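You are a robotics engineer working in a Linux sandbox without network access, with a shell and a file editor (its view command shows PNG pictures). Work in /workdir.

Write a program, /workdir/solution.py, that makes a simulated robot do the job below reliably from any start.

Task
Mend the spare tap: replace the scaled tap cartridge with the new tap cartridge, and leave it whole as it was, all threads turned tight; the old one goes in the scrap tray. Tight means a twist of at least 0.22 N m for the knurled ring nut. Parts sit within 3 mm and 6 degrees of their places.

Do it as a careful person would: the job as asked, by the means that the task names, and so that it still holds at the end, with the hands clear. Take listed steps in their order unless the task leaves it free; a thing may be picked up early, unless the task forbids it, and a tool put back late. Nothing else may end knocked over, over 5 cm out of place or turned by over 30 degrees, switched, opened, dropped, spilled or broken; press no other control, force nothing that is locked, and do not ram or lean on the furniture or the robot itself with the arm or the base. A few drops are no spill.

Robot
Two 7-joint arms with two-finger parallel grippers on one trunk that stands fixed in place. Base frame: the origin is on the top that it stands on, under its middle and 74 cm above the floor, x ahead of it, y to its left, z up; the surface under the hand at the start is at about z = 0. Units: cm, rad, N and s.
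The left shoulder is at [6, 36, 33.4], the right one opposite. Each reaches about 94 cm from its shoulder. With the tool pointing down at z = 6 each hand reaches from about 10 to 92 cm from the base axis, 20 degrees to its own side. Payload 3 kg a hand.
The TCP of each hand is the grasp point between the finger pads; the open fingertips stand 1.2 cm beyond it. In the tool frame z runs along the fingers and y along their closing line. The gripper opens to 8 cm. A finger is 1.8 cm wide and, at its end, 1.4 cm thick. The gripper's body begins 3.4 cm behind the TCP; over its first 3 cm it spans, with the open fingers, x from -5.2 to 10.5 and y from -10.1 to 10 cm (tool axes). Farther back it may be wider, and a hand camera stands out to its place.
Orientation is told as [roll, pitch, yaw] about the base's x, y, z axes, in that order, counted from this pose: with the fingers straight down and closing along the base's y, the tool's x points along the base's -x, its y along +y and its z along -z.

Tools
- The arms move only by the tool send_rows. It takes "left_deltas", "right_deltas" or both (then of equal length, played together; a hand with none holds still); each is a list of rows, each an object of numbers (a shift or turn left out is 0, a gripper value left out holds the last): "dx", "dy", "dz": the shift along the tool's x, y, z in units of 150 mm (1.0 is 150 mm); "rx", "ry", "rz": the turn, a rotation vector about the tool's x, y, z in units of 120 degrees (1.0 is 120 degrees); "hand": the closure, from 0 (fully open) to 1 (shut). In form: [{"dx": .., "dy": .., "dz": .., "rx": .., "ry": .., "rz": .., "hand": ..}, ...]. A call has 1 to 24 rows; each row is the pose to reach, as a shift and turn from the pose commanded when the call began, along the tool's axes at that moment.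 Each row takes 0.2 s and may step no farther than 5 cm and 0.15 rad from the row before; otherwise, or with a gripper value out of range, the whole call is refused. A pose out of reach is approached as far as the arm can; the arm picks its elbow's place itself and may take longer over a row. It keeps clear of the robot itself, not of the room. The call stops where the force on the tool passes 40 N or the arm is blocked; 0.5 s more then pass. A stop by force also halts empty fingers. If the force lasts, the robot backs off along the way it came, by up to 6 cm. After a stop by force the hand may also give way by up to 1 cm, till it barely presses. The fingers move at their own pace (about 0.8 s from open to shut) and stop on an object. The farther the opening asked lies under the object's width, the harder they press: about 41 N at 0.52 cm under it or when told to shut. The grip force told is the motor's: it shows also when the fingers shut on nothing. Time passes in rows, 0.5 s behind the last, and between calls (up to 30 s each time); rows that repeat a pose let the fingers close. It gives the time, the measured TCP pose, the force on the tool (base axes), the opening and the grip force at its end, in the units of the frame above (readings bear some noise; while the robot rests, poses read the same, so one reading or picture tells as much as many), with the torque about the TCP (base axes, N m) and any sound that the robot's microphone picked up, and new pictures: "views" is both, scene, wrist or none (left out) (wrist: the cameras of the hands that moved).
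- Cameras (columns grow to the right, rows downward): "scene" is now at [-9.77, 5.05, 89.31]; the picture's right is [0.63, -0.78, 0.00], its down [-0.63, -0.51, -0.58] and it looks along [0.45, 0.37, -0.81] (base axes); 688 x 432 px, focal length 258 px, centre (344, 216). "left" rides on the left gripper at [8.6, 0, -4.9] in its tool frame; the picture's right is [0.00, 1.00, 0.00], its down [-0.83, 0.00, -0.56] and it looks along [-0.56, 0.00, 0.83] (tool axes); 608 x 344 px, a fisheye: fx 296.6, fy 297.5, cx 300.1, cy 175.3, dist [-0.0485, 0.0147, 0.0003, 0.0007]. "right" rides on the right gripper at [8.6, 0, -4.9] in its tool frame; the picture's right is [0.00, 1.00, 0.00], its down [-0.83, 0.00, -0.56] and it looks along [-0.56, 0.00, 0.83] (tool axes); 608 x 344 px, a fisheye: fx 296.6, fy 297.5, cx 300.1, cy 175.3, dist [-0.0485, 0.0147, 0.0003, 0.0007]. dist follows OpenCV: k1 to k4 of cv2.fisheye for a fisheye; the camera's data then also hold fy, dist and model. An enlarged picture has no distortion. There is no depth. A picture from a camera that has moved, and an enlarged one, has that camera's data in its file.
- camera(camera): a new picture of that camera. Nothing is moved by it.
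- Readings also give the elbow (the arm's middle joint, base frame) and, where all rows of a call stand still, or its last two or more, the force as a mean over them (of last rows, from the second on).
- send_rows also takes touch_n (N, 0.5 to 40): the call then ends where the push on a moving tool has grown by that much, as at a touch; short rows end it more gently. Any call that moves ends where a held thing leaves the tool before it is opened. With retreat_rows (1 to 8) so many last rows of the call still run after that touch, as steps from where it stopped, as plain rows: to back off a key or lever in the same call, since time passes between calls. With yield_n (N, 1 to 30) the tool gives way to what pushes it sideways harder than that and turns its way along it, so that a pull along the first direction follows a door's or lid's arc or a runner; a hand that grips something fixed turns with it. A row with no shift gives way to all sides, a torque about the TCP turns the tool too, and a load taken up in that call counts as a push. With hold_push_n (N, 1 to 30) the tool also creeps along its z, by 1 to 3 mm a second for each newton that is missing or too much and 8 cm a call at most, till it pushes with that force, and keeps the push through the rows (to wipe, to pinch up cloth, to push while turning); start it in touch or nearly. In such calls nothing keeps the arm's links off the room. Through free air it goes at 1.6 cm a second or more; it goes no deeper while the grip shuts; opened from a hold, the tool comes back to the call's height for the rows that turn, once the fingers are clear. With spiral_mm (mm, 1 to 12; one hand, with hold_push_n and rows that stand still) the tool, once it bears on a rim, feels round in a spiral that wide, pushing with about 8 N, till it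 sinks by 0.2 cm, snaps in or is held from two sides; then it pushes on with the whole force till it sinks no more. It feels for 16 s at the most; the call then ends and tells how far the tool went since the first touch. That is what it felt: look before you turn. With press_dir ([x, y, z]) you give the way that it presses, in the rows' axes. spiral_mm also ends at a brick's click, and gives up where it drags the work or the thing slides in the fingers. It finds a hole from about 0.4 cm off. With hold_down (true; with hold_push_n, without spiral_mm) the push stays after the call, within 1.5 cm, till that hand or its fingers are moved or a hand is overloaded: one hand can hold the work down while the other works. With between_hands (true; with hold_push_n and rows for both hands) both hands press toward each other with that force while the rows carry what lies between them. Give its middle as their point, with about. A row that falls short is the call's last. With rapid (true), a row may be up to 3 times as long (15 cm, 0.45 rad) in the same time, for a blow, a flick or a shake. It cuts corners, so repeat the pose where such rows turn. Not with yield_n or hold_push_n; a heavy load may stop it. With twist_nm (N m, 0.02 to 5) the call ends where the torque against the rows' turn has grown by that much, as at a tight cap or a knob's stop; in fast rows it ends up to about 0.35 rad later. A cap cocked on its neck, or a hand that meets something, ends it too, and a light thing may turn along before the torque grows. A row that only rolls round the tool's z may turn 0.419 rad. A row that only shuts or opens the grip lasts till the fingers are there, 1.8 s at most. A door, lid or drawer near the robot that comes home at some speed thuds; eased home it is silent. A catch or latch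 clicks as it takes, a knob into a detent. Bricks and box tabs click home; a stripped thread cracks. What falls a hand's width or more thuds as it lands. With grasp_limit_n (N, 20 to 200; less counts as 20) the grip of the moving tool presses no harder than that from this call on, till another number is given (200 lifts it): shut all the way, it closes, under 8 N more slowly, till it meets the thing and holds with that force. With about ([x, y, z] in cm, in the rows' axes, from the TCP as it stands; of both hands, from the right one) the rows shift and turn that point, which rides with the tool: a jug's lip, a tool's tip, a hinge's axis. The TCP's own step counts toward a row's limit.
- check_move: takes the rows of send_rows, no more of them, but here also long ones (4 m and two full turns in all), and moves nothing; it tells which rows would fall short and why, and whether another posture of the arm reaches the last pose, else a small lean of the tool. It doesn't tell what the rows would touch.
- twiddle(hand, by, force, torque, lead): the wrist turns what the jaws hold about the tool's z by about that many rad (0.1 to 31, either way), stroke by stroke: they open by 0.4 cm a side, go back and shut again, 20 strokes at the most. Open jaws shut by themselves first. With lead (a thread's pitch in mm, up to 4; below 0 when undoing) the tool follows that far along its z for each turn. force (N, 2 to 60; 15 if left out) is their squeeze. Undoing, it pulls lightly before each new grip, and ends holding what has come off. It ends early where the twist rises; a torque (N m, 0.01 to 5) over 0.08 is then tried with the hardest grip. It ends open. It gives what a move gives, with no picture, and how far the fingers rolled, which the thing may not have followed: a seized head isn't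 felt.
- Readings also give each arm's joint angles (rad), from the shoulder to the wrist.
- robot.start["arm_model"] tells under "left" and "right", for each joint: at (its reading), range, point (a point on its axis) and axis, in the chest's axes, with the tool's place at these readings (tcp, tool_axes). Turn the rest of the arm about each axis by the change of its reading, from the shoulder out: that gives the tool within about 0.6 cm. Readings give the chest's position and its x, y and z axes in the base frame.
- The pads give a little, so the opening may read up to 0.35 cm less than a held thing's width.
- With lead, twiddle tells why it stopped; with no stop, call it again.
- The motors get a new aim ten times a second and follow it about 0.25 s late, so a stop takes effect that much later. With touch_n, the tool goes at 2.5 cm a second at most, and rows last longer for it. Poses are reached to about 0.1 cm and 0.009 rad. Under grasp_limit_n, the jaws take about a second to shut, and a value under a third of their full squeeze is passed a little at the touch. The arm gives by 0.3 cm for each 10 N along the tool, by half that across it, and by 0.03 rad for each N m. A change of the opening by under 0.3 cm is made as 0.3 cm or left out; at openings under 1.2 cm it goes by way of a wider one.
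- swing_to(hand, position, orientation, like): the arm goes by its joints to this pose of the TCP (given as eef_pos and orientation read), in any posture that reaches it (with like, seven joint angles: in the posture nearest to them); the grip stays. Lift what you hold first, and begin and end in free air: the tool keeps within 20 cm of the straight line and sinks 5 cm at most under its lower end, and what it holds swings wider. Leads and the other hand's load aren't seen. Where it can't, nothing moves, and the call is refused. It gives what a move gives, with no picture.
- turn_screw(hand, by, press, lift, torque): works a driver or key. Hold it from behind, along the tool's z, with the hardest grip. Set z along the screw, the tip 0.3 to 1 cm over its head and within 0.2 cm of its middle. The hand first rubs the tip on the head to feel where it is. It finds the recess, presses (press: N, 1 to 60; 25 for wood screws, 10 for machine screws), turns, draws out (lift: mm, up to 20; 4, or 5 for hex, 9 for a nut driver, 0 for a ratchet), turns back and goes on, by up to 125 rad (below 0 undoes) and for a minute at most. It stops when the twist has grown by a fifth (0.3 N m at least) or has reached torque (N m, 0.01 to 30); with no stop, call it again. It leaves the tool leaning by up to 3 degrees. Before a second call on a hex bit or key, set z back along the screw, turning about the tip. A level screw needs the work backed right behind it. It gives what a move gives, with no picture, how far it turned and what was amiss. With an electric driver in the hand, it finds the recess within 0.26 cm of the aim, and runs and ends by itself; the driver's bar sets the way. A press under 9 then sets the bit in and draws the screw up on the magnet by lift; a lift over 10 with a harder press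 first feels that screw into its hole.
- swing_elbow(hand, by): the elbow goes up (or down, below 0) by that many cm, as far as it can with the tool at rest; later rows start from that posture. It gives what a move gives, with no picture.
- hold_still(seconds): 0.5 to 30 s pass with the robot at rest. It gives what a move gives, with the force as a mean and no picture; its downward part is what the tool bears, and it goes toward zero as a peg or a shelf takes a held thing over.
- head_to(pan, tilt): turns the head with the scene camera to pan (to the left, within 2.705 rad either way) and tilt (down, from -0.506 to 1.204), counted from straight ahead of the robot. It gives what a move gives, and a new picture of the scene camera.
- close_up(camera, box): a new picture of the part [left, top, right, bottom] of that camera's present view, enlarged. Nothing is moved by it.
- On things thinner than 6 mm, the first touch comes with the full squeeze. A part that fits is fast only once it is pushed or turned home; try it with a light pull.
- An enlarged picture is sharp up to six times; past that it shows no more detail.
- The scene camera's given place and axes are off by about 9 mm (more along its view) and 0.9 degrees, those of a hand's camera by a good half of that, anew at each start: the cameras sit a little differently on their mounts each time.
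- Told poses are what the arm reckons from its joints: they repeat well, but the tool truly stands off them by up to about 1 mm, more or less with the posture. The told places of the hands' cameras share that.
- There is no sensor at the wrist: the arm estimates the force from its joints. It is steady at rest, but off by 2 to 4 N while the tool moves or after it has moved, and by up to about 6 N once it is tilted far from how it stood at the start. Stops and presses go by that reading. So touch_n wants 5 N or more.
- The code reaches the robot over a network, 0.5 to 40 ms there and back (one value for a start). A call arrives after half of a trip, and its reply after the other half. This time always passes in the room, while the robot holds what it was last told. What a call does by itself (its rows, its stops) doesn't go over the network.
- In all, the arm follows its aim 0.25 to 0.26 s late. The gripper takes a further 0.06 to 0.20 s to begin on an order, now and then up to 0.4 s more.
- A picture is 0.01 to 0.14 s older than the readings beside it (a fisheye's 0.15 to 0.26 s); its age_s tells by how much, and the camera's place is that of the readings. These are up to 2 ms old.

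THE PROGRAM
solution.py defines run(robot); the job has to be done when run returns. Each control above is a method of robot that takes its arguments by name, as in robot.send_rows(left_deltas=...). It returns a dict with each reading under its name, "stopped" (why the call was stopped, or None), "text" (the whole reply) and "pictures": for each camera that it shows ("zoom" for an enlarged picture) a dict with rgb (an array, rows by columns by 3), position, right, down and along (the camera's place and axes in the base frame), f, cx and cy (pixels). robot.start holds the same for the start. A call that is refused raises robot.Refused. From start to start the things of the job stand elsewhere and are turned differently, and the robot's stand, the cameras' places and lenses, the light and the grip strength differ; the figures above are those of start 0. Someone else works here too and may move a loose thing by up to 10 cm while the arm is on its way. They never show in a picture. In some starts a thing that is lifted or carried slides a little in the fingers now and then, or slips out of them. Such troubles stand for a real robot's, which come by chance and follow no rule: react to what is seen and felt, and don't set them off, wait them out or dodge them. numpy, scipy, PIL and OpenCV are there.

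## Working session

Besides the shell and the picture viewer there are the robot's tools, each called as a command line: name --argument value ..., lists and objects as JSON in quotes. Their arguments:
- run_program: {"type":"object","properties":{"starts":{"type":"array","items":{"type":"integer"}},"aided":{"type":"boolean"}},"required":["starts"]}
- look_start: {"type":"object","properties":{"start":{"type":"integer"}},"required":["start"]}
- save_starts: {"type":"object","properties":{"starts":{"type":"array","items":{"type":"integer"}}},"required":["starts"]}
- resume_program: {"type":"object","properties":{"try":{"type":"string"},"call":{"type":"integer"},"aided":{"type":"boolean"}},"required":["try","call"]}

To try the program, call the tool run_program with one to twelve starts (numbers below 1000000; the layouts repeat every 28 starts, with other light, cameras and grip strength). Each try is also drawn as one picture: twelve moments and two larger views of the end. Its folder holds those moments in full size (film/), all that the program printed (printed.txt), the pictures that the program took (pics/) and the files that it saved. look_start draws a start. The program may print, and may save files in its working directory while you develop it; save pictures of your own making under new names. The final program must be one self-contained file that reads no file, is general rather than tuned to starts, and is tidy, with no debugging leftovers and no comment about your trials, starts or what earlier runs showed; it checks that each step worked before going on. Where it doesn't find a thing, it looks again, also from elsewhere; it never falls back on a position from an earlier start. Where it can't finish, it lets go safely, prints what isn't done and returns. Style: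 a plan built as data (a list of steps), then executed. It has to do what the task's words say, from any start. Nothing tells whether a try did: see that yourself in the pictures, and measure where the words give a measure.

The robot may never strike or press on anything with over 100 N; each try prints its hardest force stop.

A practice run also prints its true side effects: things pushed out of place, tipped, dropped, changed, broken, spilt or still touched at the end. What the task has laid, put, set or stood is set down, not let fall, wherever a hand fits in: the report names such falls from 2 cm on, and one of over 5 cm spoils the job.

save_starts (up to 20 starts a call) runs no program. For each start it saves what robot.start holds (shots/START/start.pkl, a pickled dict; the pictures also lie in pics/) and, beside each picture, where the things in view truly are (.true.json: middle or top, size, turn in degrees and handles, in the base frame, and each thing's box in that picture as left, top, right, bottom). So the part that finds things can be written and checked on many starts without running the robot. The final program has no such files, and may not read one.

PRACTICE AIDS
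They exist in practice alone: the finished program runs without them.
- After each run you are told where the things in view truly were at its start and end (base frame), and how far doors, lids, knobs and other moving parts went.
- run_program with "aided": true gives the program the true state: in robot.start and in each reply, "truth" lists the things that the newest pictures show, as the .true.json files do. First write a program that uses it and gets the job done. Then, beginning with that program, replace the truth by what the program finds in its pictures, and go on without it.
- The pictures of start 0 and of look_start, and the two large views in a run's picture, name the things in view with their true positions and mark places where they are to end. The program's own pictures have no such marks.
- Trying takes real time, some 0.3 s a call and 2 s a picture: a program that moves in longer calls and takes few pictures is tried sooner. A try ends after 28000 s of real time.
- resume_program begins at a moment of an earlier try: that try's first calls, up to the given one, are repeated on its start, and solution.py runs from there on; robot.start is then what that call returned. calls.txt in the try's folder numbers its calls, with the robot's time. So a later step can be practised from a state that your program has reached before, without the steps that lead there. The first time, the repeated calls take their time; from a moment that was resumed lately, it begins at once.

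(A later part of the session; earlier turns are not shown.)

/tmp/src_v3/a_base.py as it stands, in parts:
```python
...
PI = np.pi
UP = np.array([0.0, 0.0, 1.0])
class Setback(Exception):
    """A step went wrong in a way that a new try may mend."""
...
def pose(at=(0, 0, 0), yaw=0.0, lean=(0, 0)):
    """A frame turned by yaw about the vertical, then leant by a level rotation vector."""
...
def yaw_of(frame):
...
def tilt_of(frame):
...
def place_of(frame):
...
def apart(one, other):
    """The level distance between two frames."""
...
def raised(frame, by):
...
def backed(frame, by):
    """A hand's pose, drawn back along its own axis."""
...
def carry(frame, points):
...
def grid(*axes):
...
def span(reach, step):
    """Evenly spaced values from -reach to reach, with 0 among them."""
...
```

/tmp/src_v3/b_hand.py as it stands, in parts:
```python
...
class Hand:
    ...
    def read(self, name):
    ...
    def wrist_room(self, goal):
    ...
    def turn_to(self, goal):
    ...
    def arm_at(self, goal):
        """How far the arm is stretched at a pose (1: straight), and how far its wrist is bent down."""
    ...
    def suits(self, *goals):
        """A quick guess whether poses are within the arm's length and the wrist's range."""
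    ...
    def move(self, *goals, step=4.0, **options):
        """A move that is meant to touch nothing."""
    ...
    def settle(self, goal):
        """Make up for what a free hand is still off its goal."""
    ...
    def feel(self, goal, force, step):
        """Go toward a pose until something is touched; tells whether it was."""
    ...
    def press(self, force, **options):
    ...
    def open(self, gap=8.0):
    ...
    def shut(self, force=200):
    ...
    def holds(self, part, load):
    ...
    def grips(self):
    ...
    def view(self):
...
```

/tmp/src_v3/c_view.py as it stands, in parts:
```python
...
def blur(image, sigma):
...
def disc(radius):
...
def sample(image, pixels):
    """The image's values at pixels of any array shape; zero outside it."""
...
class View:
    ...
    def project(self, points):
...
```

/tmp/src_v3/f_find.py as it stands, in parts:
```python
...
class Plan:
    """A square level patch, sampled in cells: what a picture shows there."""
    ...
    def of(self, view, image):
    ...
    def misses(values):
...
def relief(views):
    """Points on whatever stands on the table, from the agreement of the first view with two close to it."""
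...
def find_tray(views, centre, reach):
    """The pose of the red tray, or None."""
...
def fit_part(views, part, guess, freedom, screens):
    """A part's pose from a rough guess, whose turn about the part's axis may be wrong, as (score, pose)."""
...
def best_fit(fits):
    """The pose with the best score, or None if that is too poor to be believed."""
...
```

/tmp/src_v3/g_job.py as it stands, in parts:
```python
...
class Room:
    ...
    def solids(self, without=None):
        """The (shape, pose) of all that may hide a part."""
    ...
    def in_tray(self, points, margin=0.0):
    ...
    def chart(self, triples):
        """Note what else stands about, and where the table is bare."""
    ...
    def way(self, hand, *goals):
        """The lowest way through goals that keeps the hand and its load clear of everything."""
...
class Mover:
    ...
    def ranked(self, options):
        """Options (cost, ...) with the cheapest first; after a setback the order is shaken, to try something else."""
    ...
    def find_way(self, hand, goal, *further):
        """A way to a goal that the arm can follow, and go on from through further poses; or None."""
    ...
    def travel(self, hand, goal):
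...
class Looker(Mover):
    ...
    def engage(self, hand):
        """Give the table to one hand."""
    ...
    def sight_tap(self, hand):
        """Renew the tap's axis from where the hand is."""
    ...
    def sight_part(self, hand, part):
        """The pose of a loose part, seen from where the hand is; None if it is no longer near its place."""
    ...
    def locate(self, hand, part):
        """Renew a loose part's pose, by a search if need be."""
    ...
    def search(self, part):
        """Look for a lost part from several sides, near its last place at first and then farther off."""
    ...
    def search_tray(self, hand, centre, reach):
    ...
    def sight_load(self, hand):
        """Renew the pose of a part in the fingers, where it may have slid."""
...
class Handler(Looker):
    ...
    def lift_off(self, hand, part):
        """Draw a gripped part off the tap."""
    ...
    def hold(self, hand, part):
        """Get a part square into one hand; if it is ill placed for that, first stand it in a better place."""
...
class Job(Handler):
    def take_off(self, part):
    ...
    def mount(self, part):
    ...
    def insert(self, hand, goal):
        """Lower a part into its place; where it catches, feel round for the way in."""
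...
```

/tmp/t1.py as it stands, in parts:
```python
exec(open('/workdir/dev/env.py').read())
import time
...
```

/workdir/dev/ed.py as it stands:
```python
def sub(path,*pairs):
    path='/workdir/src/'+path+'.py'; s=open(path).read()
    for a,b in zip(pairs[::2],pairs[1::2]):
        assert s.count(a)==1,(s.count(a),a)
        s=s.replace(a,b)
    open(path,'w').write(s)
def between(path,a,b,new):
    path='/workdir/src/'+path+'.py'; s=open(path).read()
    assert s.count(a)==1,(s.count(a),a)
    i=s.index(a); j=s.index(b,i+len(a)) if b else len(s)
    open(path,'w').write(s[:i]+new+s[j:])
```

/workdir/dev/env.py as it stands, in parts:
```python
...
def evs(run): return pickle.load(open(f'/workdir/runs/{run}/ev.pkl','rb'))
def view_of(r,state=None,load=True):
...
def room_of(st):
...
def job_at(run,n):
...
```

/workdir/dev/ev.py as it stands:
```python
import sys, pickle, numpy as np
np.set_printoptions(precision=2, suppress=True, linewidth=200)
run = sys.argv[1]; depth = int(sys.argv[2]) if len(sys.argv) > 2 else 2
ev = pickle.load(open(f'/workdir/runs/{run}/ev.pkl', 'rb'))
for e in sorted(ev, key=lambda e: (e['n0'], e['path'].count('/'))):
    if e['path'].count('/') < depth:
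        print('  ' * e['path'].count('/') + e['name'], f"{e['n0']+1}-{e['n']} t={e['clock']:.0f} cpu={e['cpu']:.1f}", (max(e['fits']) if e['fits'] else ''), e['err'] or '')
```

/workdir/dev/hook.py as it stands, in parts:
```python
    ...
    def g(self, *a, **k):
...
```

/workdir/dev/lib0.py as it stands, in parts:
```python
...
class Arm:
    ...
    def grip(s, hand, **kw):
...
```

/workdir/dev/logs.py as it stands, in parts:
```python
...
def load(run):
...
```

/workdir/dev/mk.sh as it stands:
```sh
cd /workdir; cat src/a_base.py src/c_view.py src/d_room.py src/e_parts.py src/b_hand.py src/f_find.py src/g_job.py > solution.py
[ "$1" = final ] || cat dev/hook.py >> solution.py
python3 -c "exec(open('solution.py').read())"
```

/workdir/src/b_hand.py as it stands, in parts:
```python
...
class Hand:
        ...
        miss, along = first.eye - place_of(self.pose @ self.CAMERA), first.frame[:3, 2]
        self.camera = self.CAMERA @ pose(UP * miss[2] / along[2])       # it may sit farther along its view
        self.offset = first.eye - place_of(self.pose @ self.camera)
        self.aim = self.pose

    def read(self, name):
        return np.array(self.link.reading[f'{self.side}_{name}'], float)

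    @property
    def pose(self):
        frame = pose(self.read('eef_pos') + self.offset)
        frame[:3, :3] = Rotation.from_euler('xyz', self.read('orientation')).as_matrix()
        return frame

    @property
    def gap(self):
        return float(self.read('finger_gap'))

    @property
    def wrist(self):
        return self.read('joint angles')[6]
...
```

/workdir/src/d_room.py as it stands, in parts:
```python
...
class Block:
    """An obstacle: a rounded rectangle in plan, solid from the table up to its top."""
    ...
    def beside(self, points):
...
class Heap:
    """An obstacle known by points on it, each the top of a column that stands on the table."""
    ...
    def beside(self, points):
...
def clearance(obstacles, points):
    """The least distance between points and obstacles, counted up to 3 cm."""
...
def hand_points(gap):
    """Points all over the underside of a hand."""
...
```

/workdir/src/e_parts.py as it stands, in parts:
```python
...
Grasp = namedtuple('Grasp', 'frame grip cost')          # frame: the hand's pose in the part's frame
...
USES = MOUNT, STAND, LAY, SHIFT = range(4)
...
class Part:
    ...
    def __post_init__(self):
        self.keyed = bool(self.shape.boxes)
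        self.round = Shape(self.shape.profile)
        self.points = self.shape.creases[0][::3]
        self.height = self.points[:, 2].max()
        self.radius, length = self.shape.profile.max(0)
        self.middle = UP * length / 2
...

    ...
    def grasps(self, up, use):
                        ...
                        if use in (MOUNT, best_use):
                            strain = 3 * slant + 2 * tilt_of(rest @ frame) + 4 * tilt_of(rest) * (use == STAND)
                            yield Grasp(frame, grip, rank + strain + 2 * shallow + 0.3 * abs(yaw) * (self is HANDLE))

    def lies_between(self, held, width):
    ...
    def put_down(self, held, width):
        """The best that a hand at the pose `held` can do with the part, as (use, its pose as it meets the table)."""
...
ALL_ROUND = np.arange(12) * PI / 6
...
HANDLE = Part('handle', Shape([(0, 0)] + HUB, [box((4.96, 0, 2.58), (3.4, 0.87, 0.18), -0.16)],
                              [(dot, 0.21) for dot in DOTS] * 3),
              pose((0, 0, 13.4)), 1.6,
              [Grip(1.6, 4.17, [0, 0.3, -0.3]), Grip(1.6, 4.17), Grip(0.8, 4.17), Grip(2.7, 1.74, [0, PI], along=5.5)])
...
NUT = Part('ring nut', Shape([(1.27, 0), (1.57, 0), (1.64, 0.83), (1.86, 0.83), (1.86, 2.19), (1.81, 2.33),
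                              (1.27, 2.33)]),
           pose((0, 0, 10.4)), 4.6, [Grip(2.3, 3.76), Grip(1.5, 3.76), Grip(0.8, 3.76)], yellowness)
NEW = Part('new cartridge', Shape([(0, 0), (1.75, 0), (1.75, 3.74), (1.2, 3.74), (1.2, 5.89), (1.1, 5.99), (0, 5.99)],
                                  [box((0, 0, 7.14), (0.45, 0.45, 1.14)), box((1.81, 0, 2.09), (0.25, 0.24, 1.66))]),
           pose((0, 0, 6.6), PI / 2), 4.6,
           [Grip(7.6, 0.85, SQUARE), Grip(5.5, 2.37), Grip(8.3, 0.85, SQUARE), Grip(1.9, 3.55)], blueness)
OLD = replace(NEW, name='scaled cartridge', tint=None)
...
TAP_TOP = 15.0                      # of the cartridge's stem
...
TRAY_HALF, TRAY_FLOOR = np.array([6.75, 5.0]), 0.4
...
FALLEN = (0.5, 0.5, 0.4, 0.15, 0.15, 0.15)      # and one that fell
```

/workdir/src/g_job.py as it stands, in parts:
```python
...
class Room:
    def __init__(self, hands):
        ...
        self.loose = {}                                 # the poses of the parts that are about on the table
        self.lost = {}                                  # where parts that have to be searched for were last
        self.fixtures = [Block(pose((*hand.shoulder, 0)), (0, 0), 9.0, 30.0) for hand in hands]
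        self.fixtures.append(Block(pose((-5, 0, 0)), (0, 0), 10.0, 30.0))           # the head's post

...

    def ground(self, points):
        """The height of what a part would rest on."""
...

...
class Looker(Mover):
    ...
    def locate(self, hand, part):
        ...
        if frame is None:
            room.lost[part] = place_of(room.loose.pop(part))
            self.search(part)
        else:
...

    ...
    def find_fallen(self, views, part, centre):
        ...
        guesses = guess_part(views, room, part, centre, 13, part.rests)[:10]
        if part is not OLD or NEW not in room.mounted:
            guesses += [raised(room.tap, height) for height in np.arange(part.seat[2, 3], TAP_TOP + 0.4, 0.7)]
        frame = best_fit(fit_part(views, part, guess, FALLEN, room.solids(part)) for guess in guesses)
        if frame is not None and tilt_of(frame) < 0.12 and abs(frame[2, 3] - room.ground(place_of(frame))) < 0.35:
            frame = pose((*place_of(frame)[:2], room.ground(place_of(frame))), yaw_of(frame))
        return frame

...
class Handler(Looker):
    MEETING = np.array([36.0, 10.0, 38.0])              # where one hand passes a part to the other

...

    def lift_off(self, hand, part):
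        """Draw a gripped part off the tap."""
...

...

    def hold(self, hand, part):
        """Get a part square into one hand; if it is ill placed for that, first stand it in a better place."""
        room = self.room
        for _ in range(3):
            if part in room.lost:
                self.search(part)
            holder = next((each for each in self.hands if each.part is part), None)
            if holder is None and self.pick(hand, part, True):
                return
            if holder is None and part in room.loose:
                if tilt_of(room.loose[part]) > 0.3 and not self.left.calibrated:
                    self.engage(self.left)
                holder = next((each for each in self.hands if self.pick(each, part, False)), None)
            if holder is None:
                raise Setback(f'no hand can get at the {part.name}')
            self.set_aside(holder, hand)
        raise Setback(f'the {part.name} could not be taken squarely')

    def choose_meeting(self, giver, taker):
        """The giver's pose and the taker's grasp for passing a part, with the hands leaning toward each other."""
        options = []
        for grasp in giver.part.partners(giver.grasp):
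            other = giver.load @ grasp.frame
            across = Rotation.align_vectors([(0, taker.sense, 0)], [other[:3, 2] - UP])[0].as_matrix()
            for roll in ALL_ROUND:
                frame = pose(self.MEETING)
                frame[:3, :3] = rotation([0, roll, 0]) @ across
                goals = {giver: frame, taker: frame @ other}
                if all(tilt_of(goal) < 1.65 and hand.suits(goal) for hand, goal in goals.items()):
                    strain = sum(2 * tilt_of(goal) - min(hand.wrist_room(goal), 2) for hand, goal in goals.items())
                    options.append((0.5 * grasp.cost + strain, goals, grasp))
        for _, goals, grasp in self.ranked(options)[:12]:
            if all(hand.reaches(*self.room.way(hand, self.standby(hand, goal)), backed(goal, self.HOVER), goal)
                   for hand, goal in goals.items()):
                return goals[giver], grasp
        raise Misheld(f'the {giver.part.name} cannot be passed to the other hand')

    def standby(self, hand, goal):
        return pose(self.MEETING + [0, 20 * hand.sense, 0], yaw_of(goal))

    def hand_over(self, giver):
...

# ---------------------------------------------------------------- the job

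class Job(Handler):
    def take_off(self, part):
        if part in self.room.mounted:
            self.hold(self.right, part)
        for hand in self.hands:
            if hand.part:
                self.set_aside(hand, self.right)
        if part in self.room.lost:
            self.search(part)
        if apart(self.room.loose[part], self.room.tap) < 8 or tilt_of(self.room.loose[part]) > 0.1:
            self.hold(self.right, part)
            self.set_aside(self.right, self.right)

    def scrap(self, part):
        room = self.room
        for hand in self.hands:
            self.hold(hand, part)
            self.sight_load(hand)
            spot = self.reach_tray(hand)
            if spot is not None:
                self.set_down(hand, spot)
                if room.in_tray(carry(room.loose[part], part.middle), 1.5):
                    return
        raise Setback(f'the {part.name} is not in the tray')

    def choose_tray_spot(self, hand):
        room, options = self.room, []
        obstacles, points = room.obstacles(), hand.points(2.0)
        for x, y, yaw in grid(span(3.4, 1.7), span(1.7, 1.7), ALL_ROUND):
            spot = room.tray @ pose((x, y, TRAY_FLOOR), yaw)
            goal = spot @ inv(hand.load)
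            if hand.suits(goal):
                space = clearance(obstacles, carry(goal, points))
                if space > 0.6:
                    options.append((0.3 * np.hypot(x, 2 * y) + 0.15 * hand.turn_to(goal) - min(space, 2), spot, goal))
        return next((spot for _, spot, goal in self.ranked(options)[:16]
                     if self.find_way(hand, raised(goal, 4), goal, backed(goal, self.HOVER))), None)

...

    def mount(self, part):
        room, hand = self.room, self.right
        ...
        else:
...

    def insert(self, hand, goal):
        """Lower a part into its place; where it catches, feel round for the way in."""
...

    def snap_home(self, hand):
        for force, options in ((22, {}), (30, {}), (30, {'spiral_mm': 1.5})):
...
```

```bash
cd /workdir; cat > /tmp/e1.py <<'E'
import sys; sys.path.insert(0,'/workdir/dev')
from ed import *
sub('e_parts','''                            strain = 3 * slant + 2 * tilt_of(rest @ frame) + 4 * tilt_of(rest) * (use == STAND)
                            yield Grasp(frame, grip, rank + strain + 2 * shallow + 0.3 * abs(yaw) * (self is HANDLE))
''','''                            strain = 3 * slant + 2 * tilt_of(rest @ frame) + 3 * abs(np.sin(2 * tilt_of(rest)))
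                            yield Grasp(frame, grip, rank + strain + 2 * shallow)
''','''        self.points = self.shape.creases[0][::3]
''','''        hoops = [(r * np.cos(a), r * np.sin(a), z) for r, z in self.shape.flanks[::4, :2] for a in span(PI, 0.4)]
        self.points = np.concatenate([self.shape.creases[0][::3], hoops])
''')
sub('b_hand','''    @property
    def grasp(self):
        return Grasp(inv(self.load), self.width, 0)

''','')
between('g_job','''    MEETING = np.array''','''    def lift_off''','''    def leeway(self, hand, goal, width, obstacles):
        """The room that an open hand has at a pose and on its way in; 0 where it cannot be."""
        points = hand_points(width + 1.6)
        if carry(goal, points)[:, 2].min() < 0.2 + self.room.ground(place_of(goal)) or not hand.suits(goal):
            return 0.0
        return min(clearance(obstacles, carry(backed(goal, by), points)) for by in (0, 2, 4))

    def grasps(self, hand, part, up, use):
        """A part's grasps of one use; those for mounting must also suit the hand over the tap."""
        seat = self.room.tap @ part.seat
        return [grasp for grasp in part.grasps(up, use)
                if use != MOUNT or not part.keyed or hand.suits(seat @ grasp.frame)]

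    def choose_grasp(self, hand, part, use):
        """The best grasp of one use within the hand's reach, or None. Where there may be one, the hand is engaged."""
        room, options = self.room, []
        frame, obstacles = room.places()[part], room.fixtures if part in room.mounted else room.obstacles(part)
        for grasp in self.grasps(hand, part, frame[2, :3], use):
            space = self.leeway(hand, frame @ grasp.frame, grasp.grip.width, obstacles)
            if space > 0.2:
                options.append((grasp.cost + 0.15 * hand.turn_to(frame @ grasp.frame) - min(space, 2), grasp))
        for _, grasp in self.ranked(options)[:60]:
            self.engage(hand)
            goal = frame @ grasp.frame
            if self.find_way(hand, backed(goal, self.HOVER), goal, raised(goal, 5)):
                return grasp
        return None

    def approach(self, hand, part, use):
        """Hover over a part, following it if it is moved. Gives the grasp, or None if this hand has none."""
        room = self.room
        for _ in range(4):
            grasp, frame = self.choose_grasp(hand, part, use), room.places()[part]
            if grasp is None:
                return None
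            self.travel(hand, backed(frame @ grasp.frame, self.HOVER))
            there = hand.aim
            if part in room.mounted:
                self.sight_tap(hand)
            else:
                self.locate(hand, part)
            change = inv(frame) @ room.places()[part]
            if hand.aim is there and norm(place_of(change)) < 0.5 and tilt_of(change) < 0.15:
                if grasp.grip.yaws is None:
                    return grasp._replace(frame=pose(yaw=-yaw_of(change)) @ grasp.frame)
                if abs(yaw_of(change)) < 0.15:
                    return grasp
        raise Setback(f'the {part.name} does not stay in one place')

    def pick(self, hand, part, use):
        """Grip a part and lift it. False if this hand has no grasp of that use for it."""
        room = self.room
        grasp = self.approach(hand, part, use)
        if grasp is None:
            return False
        frame = room.places()[part]
        goal = frame @ grasp.frame
        hand.width = grasp.grip.width
        hand.open(hand.width + 1.6)
        hand.settle(backed(goal, self.HOVER))
        hand.move(backed(goal, 2.6), step=1.0, touch_n=9)
        if part in room.loose:
            seen = self.sight_part(hand, part)
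            if seen is None or apart(seen, frame) > 1.0:
                raise Setback(f'the {part.name} has been moved')
            shift = pose(place_of(seen) - place_of(frame))
            frame, goal = shift @ frame, shift @ goal
        hand.settle(backed(goal, 2.6))
        hand.move(goal, step=0.4, touch_n=9)
        hand.shut()
        if not hand.grips():
            raise Setback(f'the fingers missed the {part.name}')
        if part in room.mounted:
            self.lift_off(hand, part)
        else:
            del room.loose[part]
            hand.holds(part, inv(hand.pose) @ frame)
            hand.move(raised(hand.aim, 2.0), step=1.0, touch_n=20)
        return True

''')
between('g_job','''    def hold(self, hand, part):''','''# ---------------------------------------------------------------- the job''','''    def hold(self, hand, part):
        """Get a part into one hand, fit for mounting. One that is ill placed for that is first put down better."""
        room = self.room
        for _ in range(6):
            if part in room.lost:
                self.search(part)
            holder = next((each for each in self.hands if each.part is part), None)
            if holder is None and self.pick(hand, part, MOUNT):
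                return
            if holder is None and part in room.loose:
                holder = next((each for use in USES[1:] for each in self.hands if self.pick(each, part, use)), None)
            if holder is None:
                raise Setback(f'no hand can get at the {part.name}')
            self.set_aside(holder, hand)
        raise Setback(f'the {part.name} could not be taken squarely')

    def choose_spot(self, hand, places, obstacles, serves=lambda spot: True):
        """The held part's pose at the best of some places (cost, point) where it can be put down, or None."""
        part, points, checks = hand.part, hand.points(2.0), 0
        rest = part.put_down(inv(hand.load), hand.width)[1]
        for _, place in self.ranked(places)[:250]:
            options = []
            for yaw in ALL_ROUND:
                spot = pose(place - carry(pose(yaw=yaw) @ rest, part.middle) * [1, 1, 0], yaw) @ rest
                goal = spot @ inv(hand.load)
                if hand.suits(goal):
                    foot = min(thing.beside(carry(spot, part.points)).min() for thing in obstacles)
                    space = min(clearance(obstacles, carry(goal, points)), foot)
                    strain = 0.25 * hand.turn_to(goal) + 3 * max(0.8 - hand.wrist_room(goal), 0)
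                    if space > 0.7:
                        options.append((strain - space - 0.2 * min(foot, 6), spot, goal))
            for _, spot, goal in islice((option for option in self.ranked(options) if serves(option[1])), 2):
                if self.find_way(hand, raised(goal, 4), goal, backed(goal, self.HOVER)):
                    return spot
                checks += 1
            if checks > 40:
                break
        return None

    def table_spot(self, hand, taker):
        """A pose for the held part on the bare table, from which the taker can get a better grasp of it."""
        room, part = self.room, hand.part
        obstacles = room.obstacles() + [Block(room.tray, (0, 0), 3.0, 8.8)] * (part is not OLD)
        cells, bare = room.plan.points[::3, ::3].reshape(-1, 3), room.bare[::3, ::3].ravel()
        free = np.min([thing.beside(cells) for thing in obstacles], 0)
        handy = (bare > 1.5) & (free > part.radius + 1) & (cells[:, 0] > 10)
        cells, bare = cells[handy], bare[handy]
        free = np.min([thing.beside(cells) - (5 if thing.top > 5 else 0) for thing in obstacles], 0)
        stretch = np.array([[each.arm_at(pose(cell))[0] for each in (hand, taker)] for cell in cells])
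        costs = (0.12 * norm(cells - place_of(room.tap), axis=1) - 0.8 * np.minimum(free, 6)
                 - 1.5 * np.minimum(bare, 3.2) + 40 * np.maximum(np.abs(stretch - 0.68) - 0.2, 0).max(1)
                 + 0.4 * np.maximum(np.abs(cells[:, 0] - (room.tap[0, 3] + 20) / 2) - (room.tap[0, 3] - 12) / 2, 0))
        use, rest = part.put_down(inv(hand.load), hand.width)
        better = self.grasps(taker, part, UP if use == STAND else rest[2, :3], use - 1)

        def serves(spot):
            frame = pose(place_of(spot) * [1, 1, 0], yaw_of(spot)) if use == STAND else spot
            return any(self.leeway(taker, frame @ each.frame, each.grip.width, obstacles) > 0.6 for each in better)

        places = list(zip(costs, cells))
        spot = self.choose_spot(hand, places, obstacles, serves)
        if spot is None:
            spot = self.choose_spot(hand, places, obstacles)
        if spot is None:
            raise Setback(f'there is no room for the {part.name}')
        return spot

    def set_down(self, hand, spot):
        """Lower the held part until it meets the table, let go, and see where it is."""
        room, part = self.room, hand.part
        self.sight_load(hand)
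        goal = spot @ inv(hand.load)
        hand.move(raised(goal, 0.6), step=1.0, touch_n=8)
        for _ in range(2):
            touched = hand.feel(raised(goal, -0.6), 6, 0.12)
            over = place_of(hand.pose)[2] - place_of(goal)[2]
            if over < 0.3:
                break
        if not touched or over > 0.6:
            raise Setback(f'the {part.name} did not come to rest')
        place = place_of(hand.pose @ hand.load)
        if tilt_of(spot) < 1:
            room.loose[part] = pose((*place[:2], room.ground(place)), yaw_of(spot))
        else:
            room.lost[part] = place
        hand.open(hand.gap + 2.0)
        hand.move(backed(hand.aim, self.HOVER), step=2.0)
        if part in room.loose:
            self.locate(hand, part)

    def set_aside(self, hand, taker):
        self.sight_load(hand)
        spot = self.table_spot(hand, taker)
        self.travel(hand, raised(spot @ inv(hand.load), 4))
        self.set_down(hand, spot)

    def let_go(self, hand):
        """Lower whatever the hand holds, however it lies in the fingers; onto the bare table if there is a way."""
        part = hand.part
        hand.load = pose(-UP * part.grips[0].height)
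        with suppress(Setback):
            self.travel(hand, raised(self.table_spot(hand, self.right) @ inv(hand.load), 5))
        hand.feel(raised(hand.aim, 1.0 - place_of(hand.aim)[2]), 6, 0.2)
        self.room.lost[part] = place_of(hand.pose)
        hand.open(hand.gap + 2.0)
        hand.move(raised(hand.aim, 10), step=2.0)


''')
between('g_job','''    def take_off(self, part):''','''    def mount(self, part):''','''    def take_off(self, part):
        self.hold(self.right, part)
        self.set_aside(self.right, self.right)

    def scrap(self, part):
        room = self.room
        for hand in self.hands:
            if self.setbacks > 2 and room.scrapped(part):
                return
            self.hold(hand, part)
            self.sight_load(hand)
            spot = self.reach_tray(hand)
            if spot is not None:
                self.set_down(hand, spot)
                if room.scrapped(part):
                    return
        raise Setback(f'the {part.name} is not in the tray')

    def reach_tray(self, hand):
        """Carry the held part to a spot over the tray, wherever that now is. None if the hand cannot get there."""
        room = self.room
        for _ in range(4):
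            before = room.tray
            places = [(np.hypot(x, 2 * y), carry(before, (x, y, TRAY_FLOOR)))
                      for x, y in grid(span(3.4, 1.7), span(1.7, 1.7))]
            spot = self.choose_spot(hand, places, room.obstacles())
            if spot is None:
                return None
            self.travel(hand, raised(spot @ inv(hand.load), 4))
            tray = find_tray([hand.view()], place_of(before), 12)
            if tray is not None and apart(tray, before) < 0.8:
                return spot
            self.search_tray(hand, place_of(before), 14)
        raise Setback('the tray does not stay in one place')

''')
sub('g_job','''    def ground(self, points):''','''    def scrapped(self, part):
        return part in self.loose and self.in_tray(carry(self.loose[part], part.middle), 1.5)

    def ground(self, points):''',
"'''self.insert(hand, goal)'''"[3:-3],"self.insert(hand, room.tap @ seat)")
between('g_job','''    def insert(self, hand, goal):''','''    def snap_home''','''    def insert(self, hand, seat):
        """Lower a part into its place; where it catches, feel round for the way in."""
        goal, slack = seat @ inv(hand.load), 0.3 if hand.part is NUT else 0.7
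        for _ in range(3):
            hand.feel(raised(goal, -0.4), 6, 0.25)
            if hand.pose[2, 3] - goal[2, 3] > 0.3:
                hand.press(8, spiral_mm=3)
            if hand.pose[2, 3] - goal[2, 3] < slack:
                return
            self.sight_load(hand)
            goal[:3, 3] = *place_of(hand.pose)[:2], place_of(seat @ inv(hand.load))[2]
        raise Setback(f'the {hand.part.name} does not go into its place')

''')
sub('g_job','''        self.lost = {}                                  # where parts that have to be searched for were last
''','''        self.lost = {}                                  # where parts that have to be searched for were last
        self.misses = []                                # (part, pose) where a close look did not show the part
''','''            room.lost[part] = place_of(room.loose.pop(part))
''','''            room.misses.append((part, room.loose[part]))
            room.lost[part] = place_of(room.loose.pop(part))
''','''        if part is not OLD or NEW not in room.mounted:
            guesses += [raised(room.tap, height) for height in np.arange(part.seat[2, 3], TAP_TOP + 0.4, 0.7)]
        frame = best_fit(fit_part(views, part, guess, FALLEN, room.solids(part)) for guess in guesses)
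''','''        guesses += [raised(room.tap, height) for height in np.arange(part.seat[2, 3], TAP_TOP + 0.4, 0.7)]
        fits = [fit_part(views, part, guess, FALLEN, room.solids(part)) for guess in guesses]
        frame = best_fit((score - 0.05 - 0.06 * room.missed(part, frame), frame) for score, frame in fits)
''','''    def scrapped(self, part):''','''    def missed(self, part, frame):
        return sum(other is part and apart(place, frame) < 1.5 for other, place in self.misses)

    def scrapped(self, part):''')
E
python3 /tmp/e1.py; python3 /tmp/t1.py; sh dev/mk.sh
```

```text
new cartridge 0 0 0.2 use0: n=4 h=7.6 slant=0.00 low=6.40 rest=0.00 hand=0.00 | use1: n=653 h=7.6 slant=0.00 low=6.40 rest=0.00 hand=0.00
new cartridge 1.57 0 0.4 use1: n=39 h=7.6 slant=0.40 low=0.60 rest=0.30 hand=0.87 | use2: n=117 h=7.6 slant=0.00 low=0.86 rest=1.57 hand=0.00
new cartridge 1.57 1.8 0.3 use1: n=18 h=5.5 slant=0.80 low=0.26 rest=0.10 hand=0.67 | use2: n=95 h=5.5 slant=0.00 low=0.54 rest=1.57 hand=0.00
new cartridge 1.71 1 0.4 use1: n=3 h=5.5 slant=0.70 low=0.45 rest=0.20 hand=0.81 | use2: n=69 h=5.5 slant=0.00 low=0.29 rest=1.57 hand=0.14
ring nut 0 0 0.6 use0: n=12 h=2.3 slant=0.00 low=1.10 rest=0.00 hand=0.00 | use1: n=540 h=2.3 slant=0.00 low=1.10 rest=0.00 hand=0.00
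ring nut 1.57 0 0.6 use1: n=40 h=2.3 slant=0.40 low=0.40 rest=0.30 hand=0.87 | use2: n=122 h=2.3 slant=0.00 low=0.66 rest=1.57 hand=0.00
ring nut 1.57 1.8 0.6 use1: n=40 h=2.3 slant=0.40 low=0.40 rest=0.30 hand=0.87 | use2: n=122 h=2.3 slant=0.00 low=0.65 rest=1.57 hand=0.00
ring nut 3.14 0 2.7 use2: n=24 h=0.8 slant=0.40 low=0.63 rest=1.87 hand=0.87 | use3: n=180 h=0.8 slant=0.00 low=0.33 rest=3.14 hand=0.00
dome cover 0 0 0.4 use0: n=12 h=1.6 slant=0.00 low=0.40 rest=0.00 hand=0.00 | use1: n=216 h=1.6 slant=0.00 low=0.40 rest=0.00 hand=0.00
dome cover 1.57 0 0.4 use1: n=36 h=1.6 slant=0.40 low=0.91 rest=0.30 hand=0.87 | use2: n=80 h=1.6 slant=0.00 low=1.17 rest=1.57 hand=0.00
dome cover 1.57 1.8 0.4 use1: n=36 h=1.6 slant=0.40 low=0.91 rest=0.30 hand=0.87 | use2: n=80 h=1.6 slant=0.00 low=1.16 rest=1.57 hand=0.00
dome cover 3.14 0 1.8 use2: n=24 h=0.65 slant=0.40 low=0.66 rest=1.87 hand=0.87 | use3: n=192 h=0.65 slant=0.00 low=0.36 rest=3.14 hand=0.00
handle 0 0 0.2 use0: n=3 h=1.6 slant=0.00 low=0.40 rest=0.00 hand=0.00 | use1: n=161 h=1.6 slant=0.00 low=0.40 rest=0.00 hand=0.00
handle 1.57 0 0.5 use1: n=173 h=1.6 slant=0.90 low=6.39 rest=0.30 hand=0.37 | use2: n=325 h=1.6 slant=0.00 low=7.15 rest=1.57 hand=0.00
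handle 1.57 1.8 0.2 use2: n=16 h=0.8 slant=0.00 low=0.90 rest=1.57 hand=0.00
handle 3.14 0 1.4 use2: n=174 h=1.6 slant=0.70 low=0.20 rest=1.57 hand=0.87 | use3: n=321 h=1.6 slant=0.00 low=0.50 rest=3.14 hand=0.00
```

```bash
cd /workdir; cat dev/t_new.py | head -30; cat > /tmp/t2.py <<'E'
exec(open('/workdir/dev/env.py').read())
import glob
runs=sorted(p.split('/')[-1] for p in glob.glob('/workdir/runs/02[3-6]_*'))
seen=set(); ims=[]
for run in runs[::-1]:
    lay=int(run.split('start')[1])%28
    if lay in seen: continue
    seen.add(lay)
    try: L=load(run); ev=evs(run)
    except Exception: continue
    st=[e for e in ev if e['name']=='survey'][-1]['state']
    V=[view_of(r,st) for r in L if r['name']=='camera' and 'overview' in r['tag']]
    triples=[V[i:i+3][::-1] for i in range(0,len(V),3)]
    room=room_of(st); points=np.concatenate([relief(t) for t in triples])
    known = np.any([(thing.beside(points) < 2.0) & (points[:, 2] < thing.top + 3) for thing in room.obstacles()], 0)
    points=points[~known]
    calm=lambda v: np.float32(cv2.dilate(blur(np.abs(v.detail),1.5),disc(4))<0.018)*v.clear
    bad=np.any([np.all([sample(calm(v),v.project(points))>0.9 for v in t],0) for t in triples],0)
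    near=(points[:,0]>5)&(points[:,0]<st['tap'][0,3]+8)&(points[:,1]>st['tap'][1,3]-20)&(points[:,1]<62)
    print(run,len(points),bad.sum(),'near',near.sum(),(near&~bad).sum(), points[bad].mean(0) if bad.any() else '', points[near&~bad][::max(1,(near&~bad).sum()//3)].round(0).tolist())
E
python3 /tmp/t2.py
```

```text
import sys,glob,os,time
exec(open('/workdir/dev/env.py').read())
from slide import truth
for d in sorted(sum([glob.glob(f'/workdir/runs/{p}*') for p in sys.argv[1:]],[])):
    run=os.path.basename(d)
    if not os.path.exists(d+'/log.pkl'): continue
    L=load(run); ev=[e for e in evs(run) if e['name']=='survey' and not e['err']]
    if not ev: continue
    e=ev[-1]; st=e['state']; recs=[r for r in L[:e['n']] if r['name']=='camera' and 'overview' in r['tag']]
    views=[view_of(r,st) for r in recs]; views=[v for k in range(0,len(views),3) for v in views[k:k+3][::-1]]
    t=next(filter(None,(truth(r,'new cartridge') for r in L[:e['n']])),None)
    room=room_of(st); room.loose={}
    t0=time.time(); out=[]
    for g in guess_part(views[::2],room,NEW,place_of(room.tap),36,NEW.rests[:1]):
        s,f=fit_part(views[::2],NEW,g,RESTING,room.solids())
        good=norm(place_of(f)[:2]-t['centre'][:2])<0.8
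        out.append(f"{'*' if good else ' '}{s:.2f} c{colour_match(views[::2],NEW,carry(f,[NEW.middle]))[0]:.2f} {place_of(f)[:2]}")
    print(run,t['centre'][:2],' | '.join(out),f'{time.time()-t0:.1f}s')
026_start8 27637 8 near 10 2 [34.17 22.31  2.2 ] [[38.0, 26.0, 2.0], [38.0, 26.0, 2.0]]
026_start6 21631 0 near 0 0  []
026_start23 23650 0 near 0 0  []
026_start21 19838 0 near 214 214  [[21.0, 62.0, 2.0], [23.0, 62.0, 14.0], [30.0, 62.0, 13.0], [39.0, 62.0, 2.0]]
026_start20 21535 0 near 40 40  [[17.0, 28.0, 2.0], [18.0, 29.0, 2.0], [19.0, 28.0, 2.0], [19.0, 29.0, 2.0]]
026_start19 24210 0 near 0 0  []
026_start18 19055 0 near 0 0  []
026_start15 20647 35 near 35 0 [39.43 50.27  3.1 ] []
026_start13 19142 11 near 0 0 [54.43 10.87 12.58] []
026_start11 20835 0 near 19 19  [[43.0, 42.0, 2.0], [43.0, 43.0, 2.0], [43.0, 43.0, 2.0], [43.0, 43.0, 2.0]]
025_start7 21385 0 near 0 0  []
025_start5 19050 26 near 22 0 [43.14 44.51  1.92] []
025_start1 24585 0 near 1299 1299  [[19.0, 30.0, 2.0], [43.0, 19.0, 4.0], [42.0, 18.0, 4.0]]
023_start9 25363 2 near 37 35 [17.93 26.64  1.6 ] [[43.0, 43.0, 2.0], [42.0, 42.0, 2.0], [43.0, 38.0, 2.0], [43.0, 38.0, 3.0]]
023_start4 25065 0 near 23 23  [[43.0, 42.0, 2.0], [43.0, 43.0, 2.0], [43.0, 43.0, 2.0], [43.0, 47.0, 2.0]]
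023_start3 19183 3 near 139 139 [56.3  12.66  9.73] [[16.0, 20.0, 2.0], [41.0, 16.0, 2.0], [42.0, 20.0, 2.0], [42.0, 20.0, 2.0]]
023_start16 21876 0 near 1 1  [[42.0, 20.0, 2.0]]
023_start14 24948 0 near 102 102  [[38.0, 14.0, 3.0], [41.0, 17.0, 2.0], [43.0, 6.0, 2.0]]
023_start10 18748 0 near 0 0  []
```

```bash
cd /workdir; cat > /tmp/t3.py <<'E'
exec(open('/workdir/dev/env.py').read())
run='026_start18'; L=load(run); ev=evs(run)
st=[e for e in ev if e['name']=='survey'][-1]['state']
V=[view_of(r,st) for r in L if r['name']=='camera' and 'overview' in r['tag']]
triples=[V[i:i+3][::-1] for i in range(0,len(V),3)]
P=[relief(t) for t in triples]; g=[p[(norm(p[:,:2]-[39,21],axis=1)<4)&(p[:,2]>15)] for p in P]; print([len(x) for x in g]); g=np.concatenate(g)
ims=[]
for t in triples:
    for v in t[:2]:
        im=np.clip(v.rgb[...,::-1]*1.5,0,255).astype(np.uint8).copy()
        for u,w in v.project(g[::4]): cv2.circle(im,(int(u),int(w)),1,(0,255,0),-1)
        ims.append(cv2.rotate(im,cv2.ROTATE_180))
cv2.imwrite('/tmp/c.png',np.vstack([np.hstack(ims[i:i+2]) for i in range(0,len(ims),2)]))
E
python3 /tmp/t3.py
```

```text
[0, 174, 0]
```

View /tmp/c.png

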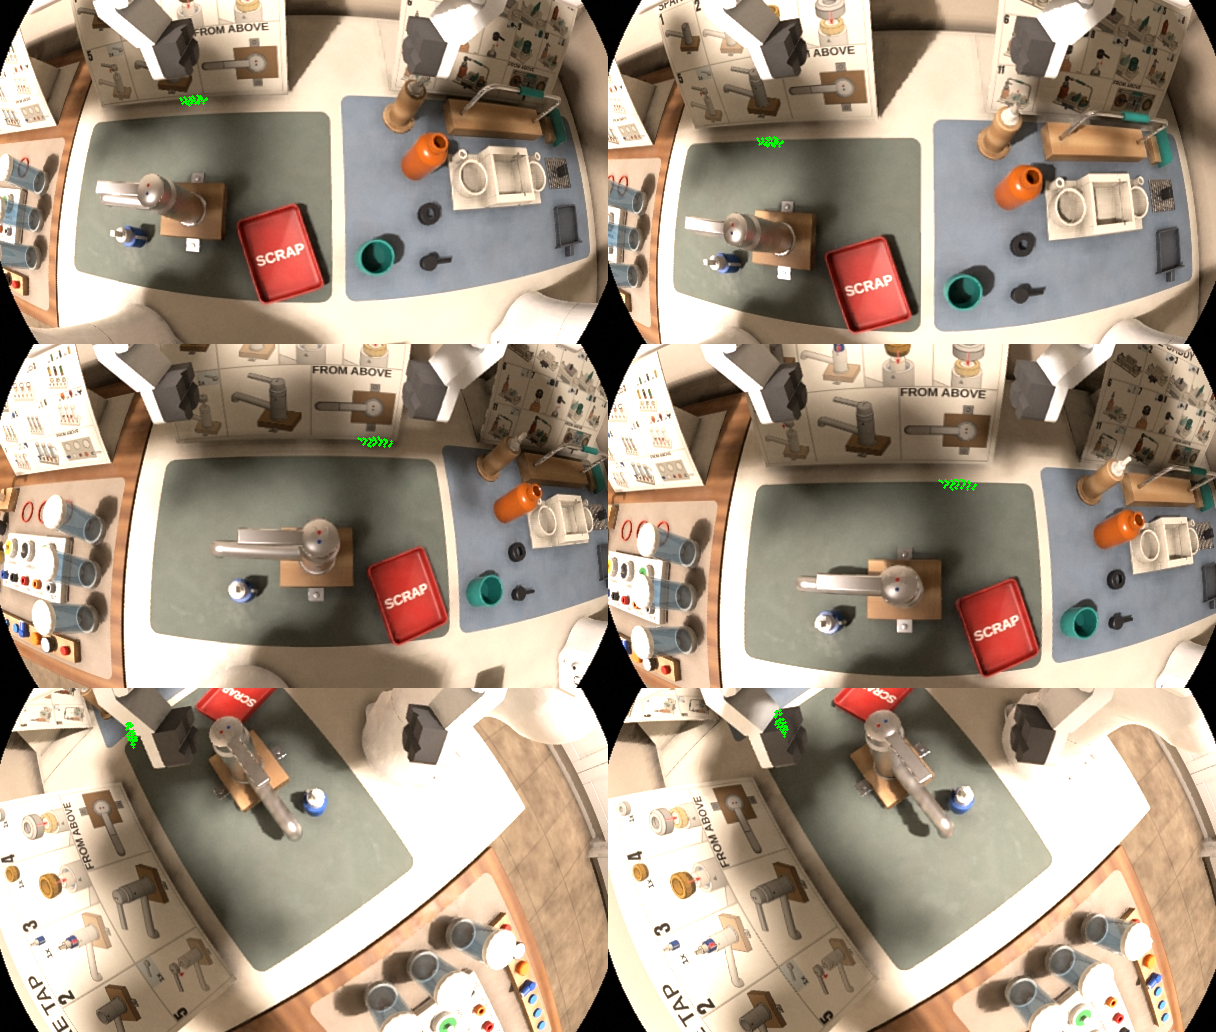

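```bash
cd /workdir; cat > /tmp/t2.py <<'E'
exec(open('/workdir/dev/env.py').read())
import glob
runs=sorted(p.split('/')[-1] for p in glob.glob('/workdir/runs/02[3-6]_*'))
seen=set(); ims=[]
for run in runs[::-1]:
    lay=int(run.split('start')[1])%28
    if lay in seen: continue
    seen.add(lay)
    try: L=load(run); ev=evs(run)
    except Exception: continue
    st=[e for e in ev if e['name']=='survey'][-1]['state']
    V=[view_of(r,st) for r in L if r['name']=='camera' and 'overview' in r['tag']]
    triples=[V[i:i+3][::-1] for i in range(0,len(V),3)]
    room=room_of(st); room.chart(triples); points=np.concatenate([relief(t) for t in triples])
    known = np.any([(thing.beside(points) < 2.0) & (points[:, 2] < thing.top + 3) for thing in room_of(st).obstacles()], 0)
    points=points[~known]
    under=sample(room.bare,((points-room.plan.points[0,0])/room.plan.cell)[:,1::-1])
    bad=under>2.5
    d=cKDTree(points[~bad]).query(points[bad])[0] if bad.any() else np.zeros(1)
    far=points[bad][d>1.5] if bad.any() else []
    print(run,len(points),bad.sum(),len(far),d.max().round(1),far[::max(1,len(far)//4)].round(0).tolist() if len(far) else '')
E
python3 /tmp/t2.py
```

```text
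026_start8 27637 538 2 1.6 [[56.0, 27.0, 17.0], [56.0, 27.0, 17.0]]
026_start6 21631 669 31 1.8 [[62.0, -10.0, 6.0], [55.0, 21.0, 17.0], [56.0, 22.0, 17.0], [56.0, 21.0, 17.0], [55.0, 23.0, 17.0]]
026_start23 23650 398 29 2.5 [[61.0, -3.0, 12.0], [62.0, -3.0, 13.0], [61.0, -3.0, 13.0], [61.0, -4.0, 13.0], [58.0, 26.0, 16.0]]
026_start21 19838 239 0 1.3 
026_start20 21535 427 1 1.5 [[56.0, 24.0, 17.0]]
026_start19 24210 1050 64 2.3 [[55.0, 10.0, 16.0], [55.0, 10.0, 17.0], [55.0, 11.0, 17.0], [56.0, 10.0, 17.0]]
026_start18 19055 345 174 19.6 [[40.0, 20.0, 19.0], [40.0, 21.0, 19.0], [40.0, 20.0, 19.0], [40.0, 20.0, 19.0], [40.0, 20.0, 19.0]]
026_start15 20647 70 0 0.7 
026_start13 19142 108 0 1.3 
026_start11 20835 309 0 0.9 
025_start7 21385 1066 226 2.5 [[56.0, 10.0, 16.0], [57.0, 10.0, 17.0], [57.0, 10.0, 17.0], [56.0, 14.0, 16.0], [57.0, 14.0, 17.0]]
025_start5 19050 129 22 17.8 [[40.0, 51.0, 2.0], [40.0, 51.0, 2.0], [40.0, 52.0, 2.0], [40.0, 51.0, 2.0], [41.0, 51.0, 2.0]]
025_start1 24585 2930 745 3.4 [[67.0, -7.0, 2.0], [53.0, 27.0, 18.0], [53.0, 25.0, 20.0], [53.0, 27.0, 18.0], [54.0, 27.0, 18.0]]
023_start9 25363 2542 783 4.6 [[55.0, 7.0, 17.0], [53.0, 17.0, 17.0], [54.0, 16.0, 17.0], [54.0, 16.0, 18.0], [55.0, 20.0, 18.0]]
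023_start4 25065 990 100 2.1 [[56.0, 21.0, 16.0], [56.0, 20.0, 17.0], [56.0, 21.0, 17.0], [57.0, 20.0, 17.0]]
023_start3 19183 175 1 1.5 [[56.0, 45.0, 10.0]]
023_start16 21876 1674 205 2.8 [[55.0, 9.0, 15.0], [55.0, 13.0, 17.0], [56.0, 10.0, 17.0], [55.0, 14.0, 16.0], [53.0, 27.0, 14.0]]
023_start14 24948 1595 434 4.0 [[51.0, 16.0, 16.0], [53.0, 18.0, 17.0], [53.0, 18.0, 18.0], [53.0, 18.0, 18.0], [54.0, 21.0, 18.0]]
023_start10 18748 102 27 10.5 [[62.0, 4.0, 2.0], [62.0, 4.0, 2.0], [58.0, 46.0, 6.0], [58.0, 46.0, 7.0], [58.0, 46.0, 7.0]]
```

```bash
cd /workdir; cat > /tmp/e1.py <<'E'
import sys; sys.path.insert(0,'/workdir/dev')
from ed import *
between('g_job','''    def chart(self, triples):''','''    def way(self''','''    def chart(self, triples):
        """Note where the table is bare, and what else stands about."""
        self.plan = plan = Plan(place_of(self.tap), 36, 0.5)
        busy = [plan.of(view, blur(np.abs(view.detail), 1.5)) + 1 - plan.of(view, view.clear)
                for triple in triples for view in triple]
        bare = (np.min(busy, 0) < 0.018) & np.logical_not(self.in_tray(plan.points))
        self.bare = cv2.distanceTransform(np.uint8(bare), cv2.DIST_L2, 5) * plan.cell
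        points = np.concatenate([relief(triple) for triple in triples])
        known = [(thing.beside(points) < 2.0) & (points[:, 2] < thing.top + 3) for thing in self.obstacles()]
        points = points[~np.any(known, 0)]
        footed = sample(self.bare, (points - plan.points[0, 0])[:, 1::-1] / plan.cell) < 2.5
        if footed.any():        # what floats over the bare table, far from all else, is a false match
            self.fixtures.append(Heap(points[cKDTree(points[footed]).query(points)[0] < 6], 0.5))

''')
E
python3 /tmp/e1.py; sh dev/mk.sh; cat > /tmp/t4.py <<'E'
exec(open('/workdir/dev/env.py').read())
import time,glob
runs=sys.argv[1:]
for run in runs:
    ev=evs(run); done=0
    for e in ev:
        k=e['name'].split(':')[0]
        if k in('choose_spot','choose_tray_spot') and done<7:
            done+=1
            job=job_at(run,e['n0']); hand=job.left if 'left' in e['name'].split(':')[1] else job.right
            if hand.part is None: continue
            t=time.time()
            try:
                if k=='choose_spot': s=job.table_spot(hand,job.right)
                else:
                    b=job.room.tray; s=job.choose_spot(hand,[(np.hypot(x, 2 * y), carry(b, (x, y, TRAY_FLOOR))) for x, y in grid(span(3.4, 1.7), span(1.7, 1.7))],job.room.obstacles())
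            except Setback: s=None
            print(run,k,hand.side,hand.part.name,None if s is None else (place_of(s),round(yaw_of(s@inv(hand.load)),1)),'was',None if e['res'] is None else place_of(e['res']),round(time.time()-t,1))
            if e['err']: break
E
python3 /tmp/t4.py 026_start18 026_start23 026_start15 023_start14 025_start1 023_start10 025_start7
```

```text
026_start18 choose_spot right handle (array([36.39,  7.39,  0.  ]), np.float64(1.9)) was None 0.4
026_start23 choose_spot right handle (array([36.52, 17.08, -0.  ]), np.float64(1.0)) was [35.02 15.47 -0.  ] 0.2
026_start23 choose_spot right dome cover (array([34.94,  3.46, -0.  ]), np.float64(-0.5)) was None 1.3
026_start15 choose_spot right handle (array([15.91, 14.59,  0.  ]), np.float64(3.1)) was [15.92 14.46  0.  ] 0.2
026_start15 choose_spot right dome cover (array([36.96, 19.01,  0.  ]), np.float64(2.6)) was [36.92 18.96  0.  ] 0.3
026_start15 choose_spot right ring nut (array([14.46,  6.98,  0.  ]), np.float64(-2.8)) was [14.42  6.96  0.  ] 0.2
026_start15 choose_tray_spot right scaled cartridge (array([26.92, 23.21,  0.4 ]), np.float64(3.1)) was [26.92 23.21  0.4 ] 0.1
026_start15 choose_spot left new cartridge (array([38.42,  7.  ,  0.  ]), np.float64(-1.6)) was [38.42  6.96  0.  ] 0.2
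026_start15 choose_spot right new cartridge (array([39.92, 23.5 ,  0.  ]), np.float64(1.6)) was [24.92 33.96  0.  ] 0.4
026_start15 choose_spot right new cartridge (array([39.92, 23.5 ,  0.  ]), np.float64(1.6)) was [24.92 33.96  0.  ] 0.3Traceback (most recent call last):
  File "/tmp/t4.py", line 18, in <module>
    print(run,k,hand.side,hand.part.name,None if s is None else (place_of(s),round(yaw_of(s@inv(hand.load)),1)),'was',None if e['res'] is None else place_of(e['res']),round(time.time()-t,1))
                                                                                                                              ~^^^^^^^
KeyError: 'res'
```

```bash
cd /workdir; python3 dev/ev.py 026_start15 4 | sed -n '/mount:new/,/mount:ring/p' | grep -v "travel\|withdraw\|engage" | cut -c1-150 | head -60
```

```text
mount:new cartridge 178-273 t=345 cpu=21.9 0.58 Setback('the new cartridge could not be taken squarely')
  hold:right:new cartridge 178-273 t=345 cpu=21.9 0.58 Setback('the new cartridge could not be taken squarely')
    pick:right:new cartridge 178-177 t=222 cpu=0.0  
    pick:right:new cartridge 178-177 t=222 cpu=0.0  
    pick:left:new cartridge 178-203 t=260 cpu=8.1 0.54 
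      approach:right:new cartridge 178-177 t=222 cpu=0.0  
      approach:right:new cartridge 178-177 t=222 cpu=0.0  
      approach:left:new cartridge 178-195 t=244 cpu=5.3 0.54 
      sight_part:left:new cartridge 199-200 t=252 cpu=2.8 0.52 
    set_aside:left:right 204-216 t=273 cpu=2.5 0.52 
      sight_load:left 204-205 t=261 cpu=0.3 0.52 
      choose_spot:left:right 206-206 t=261 cpu=0.1  
      set_down:left 209-216 t=273 cpu=2.1 0.52 
    pick:right:new cartridge 217-219 t=281 cpu=0.0  
      approach:right:new cartridge 217-219 t=281 cpu=0.0  
    pick:right:new cartridge 220-233 t=299 cpu=3.0 0.54 
      approach:right:new cartridge 220-224 t=286 cpu=1.1 0.54 
      sight_part:right:new cartridge 228-229 t=292 cpu=1.8 0.4 
    set_aside:right:right 234-246 t=314 cpu=2.0 0.57 
      sight_load:right 234-235 t=300 cpu=0.3 0.46 
      choose_spot:right:right 236-236 t=300 cpu=0.1  
      set_down:right 239-246 t=314 cpu=1.5 0.57 
    pick:right:new cartridge 247-246 t=314 cpu=0.0  
    pick:right:new cartridge 247-260 t=332 cpu=4.2 0.57 
      approach:right:new cartridge 247-246 t=314 cpu=0.0  
      approach:right:new cartridge 247-251 t=318 cpu=1.8 0.57 
      sight_part:right:new cartridge 255-256 t=325 cpu=2.3 0.54 
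    set_aside:right:right 261-273 t=345 cpu=2.1 0.58 
      sight_load:right 261-262 t=333 cpu=0.3 0.52 
      choose_spot:right:right 263-263 t=333 cpu=0.1  
      set_down:right 266-273 t=345 cpu=1.7 0.58 
come_free 274-276 t=352 cpu=0.0  
mount:new cartridge 277-294 t=371 cpu=4.1 0.58 Setback('the new cartridge left the fingers')
  hold:right:new cartridge 277-294 t=371 cpu=4.1 0.58 Setback('the new cartridge left the fingers')
    pick:right:new cartridge 277-276 t=352 cpu=0.0  
    pick:right:new cartridge 277-289 t=368 cpu=3.7 0.58 
      approach:right:new cartridge 277-276 t=352 cpu=0.0  
      approach:right:new cartridge 277-281 t=355 cpu=1.5 0.58 
      sight_part:right:new cartridge 284-285 t=361 cpu=2.2 0.53 
    set_aside:right:right 290-294 t=371 cpu=0.4 0.54 Setback('the new cartridge left the fingers')
      sight_load:right 290-291 t=369 cpu=0.3 0.54 
      choose_spot:right:right 292-292 t=369 cpu=0.1  
come_free 295-297 t=375 cpu=0.0  
mount:new cartridge 298-334 t=437 cpu=24.1 0.52 
  hold:right:new cartridge 298-320 t=421 cpu=23.3 0.48 
    search:new cartridge 298-307 t=382 cpu=19.1 0.42 
    pick:right:new cartridge 308-320 t=421 cpu=4.3 0.48 
      find_fallen:new cartridge 308-307 t=382 cpu=18.9 0.42 
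      approach:right:new cartridge 308-312 t=407 cpu=2.4 0.48 
      sight_part:right:new cartridge 316-317 t=415 cpu=1.9 0.44 
  sight_load:right 321-322 t=422 cpu=0.3 0.5 
  sight_load:right 325-326 t=426 cpu=0.3 0.52 
  sight_tap:right 327-327 t=426 cpu=0.1 0.3 
  insert:right 330-330 t=434 cpu=0.0  
  check_seat:right:new cartridge 333-334 t=437 cpu=0.1 0.43 
mount:ring nut 335-398 t=526 cpu=1.2 0.51 
```

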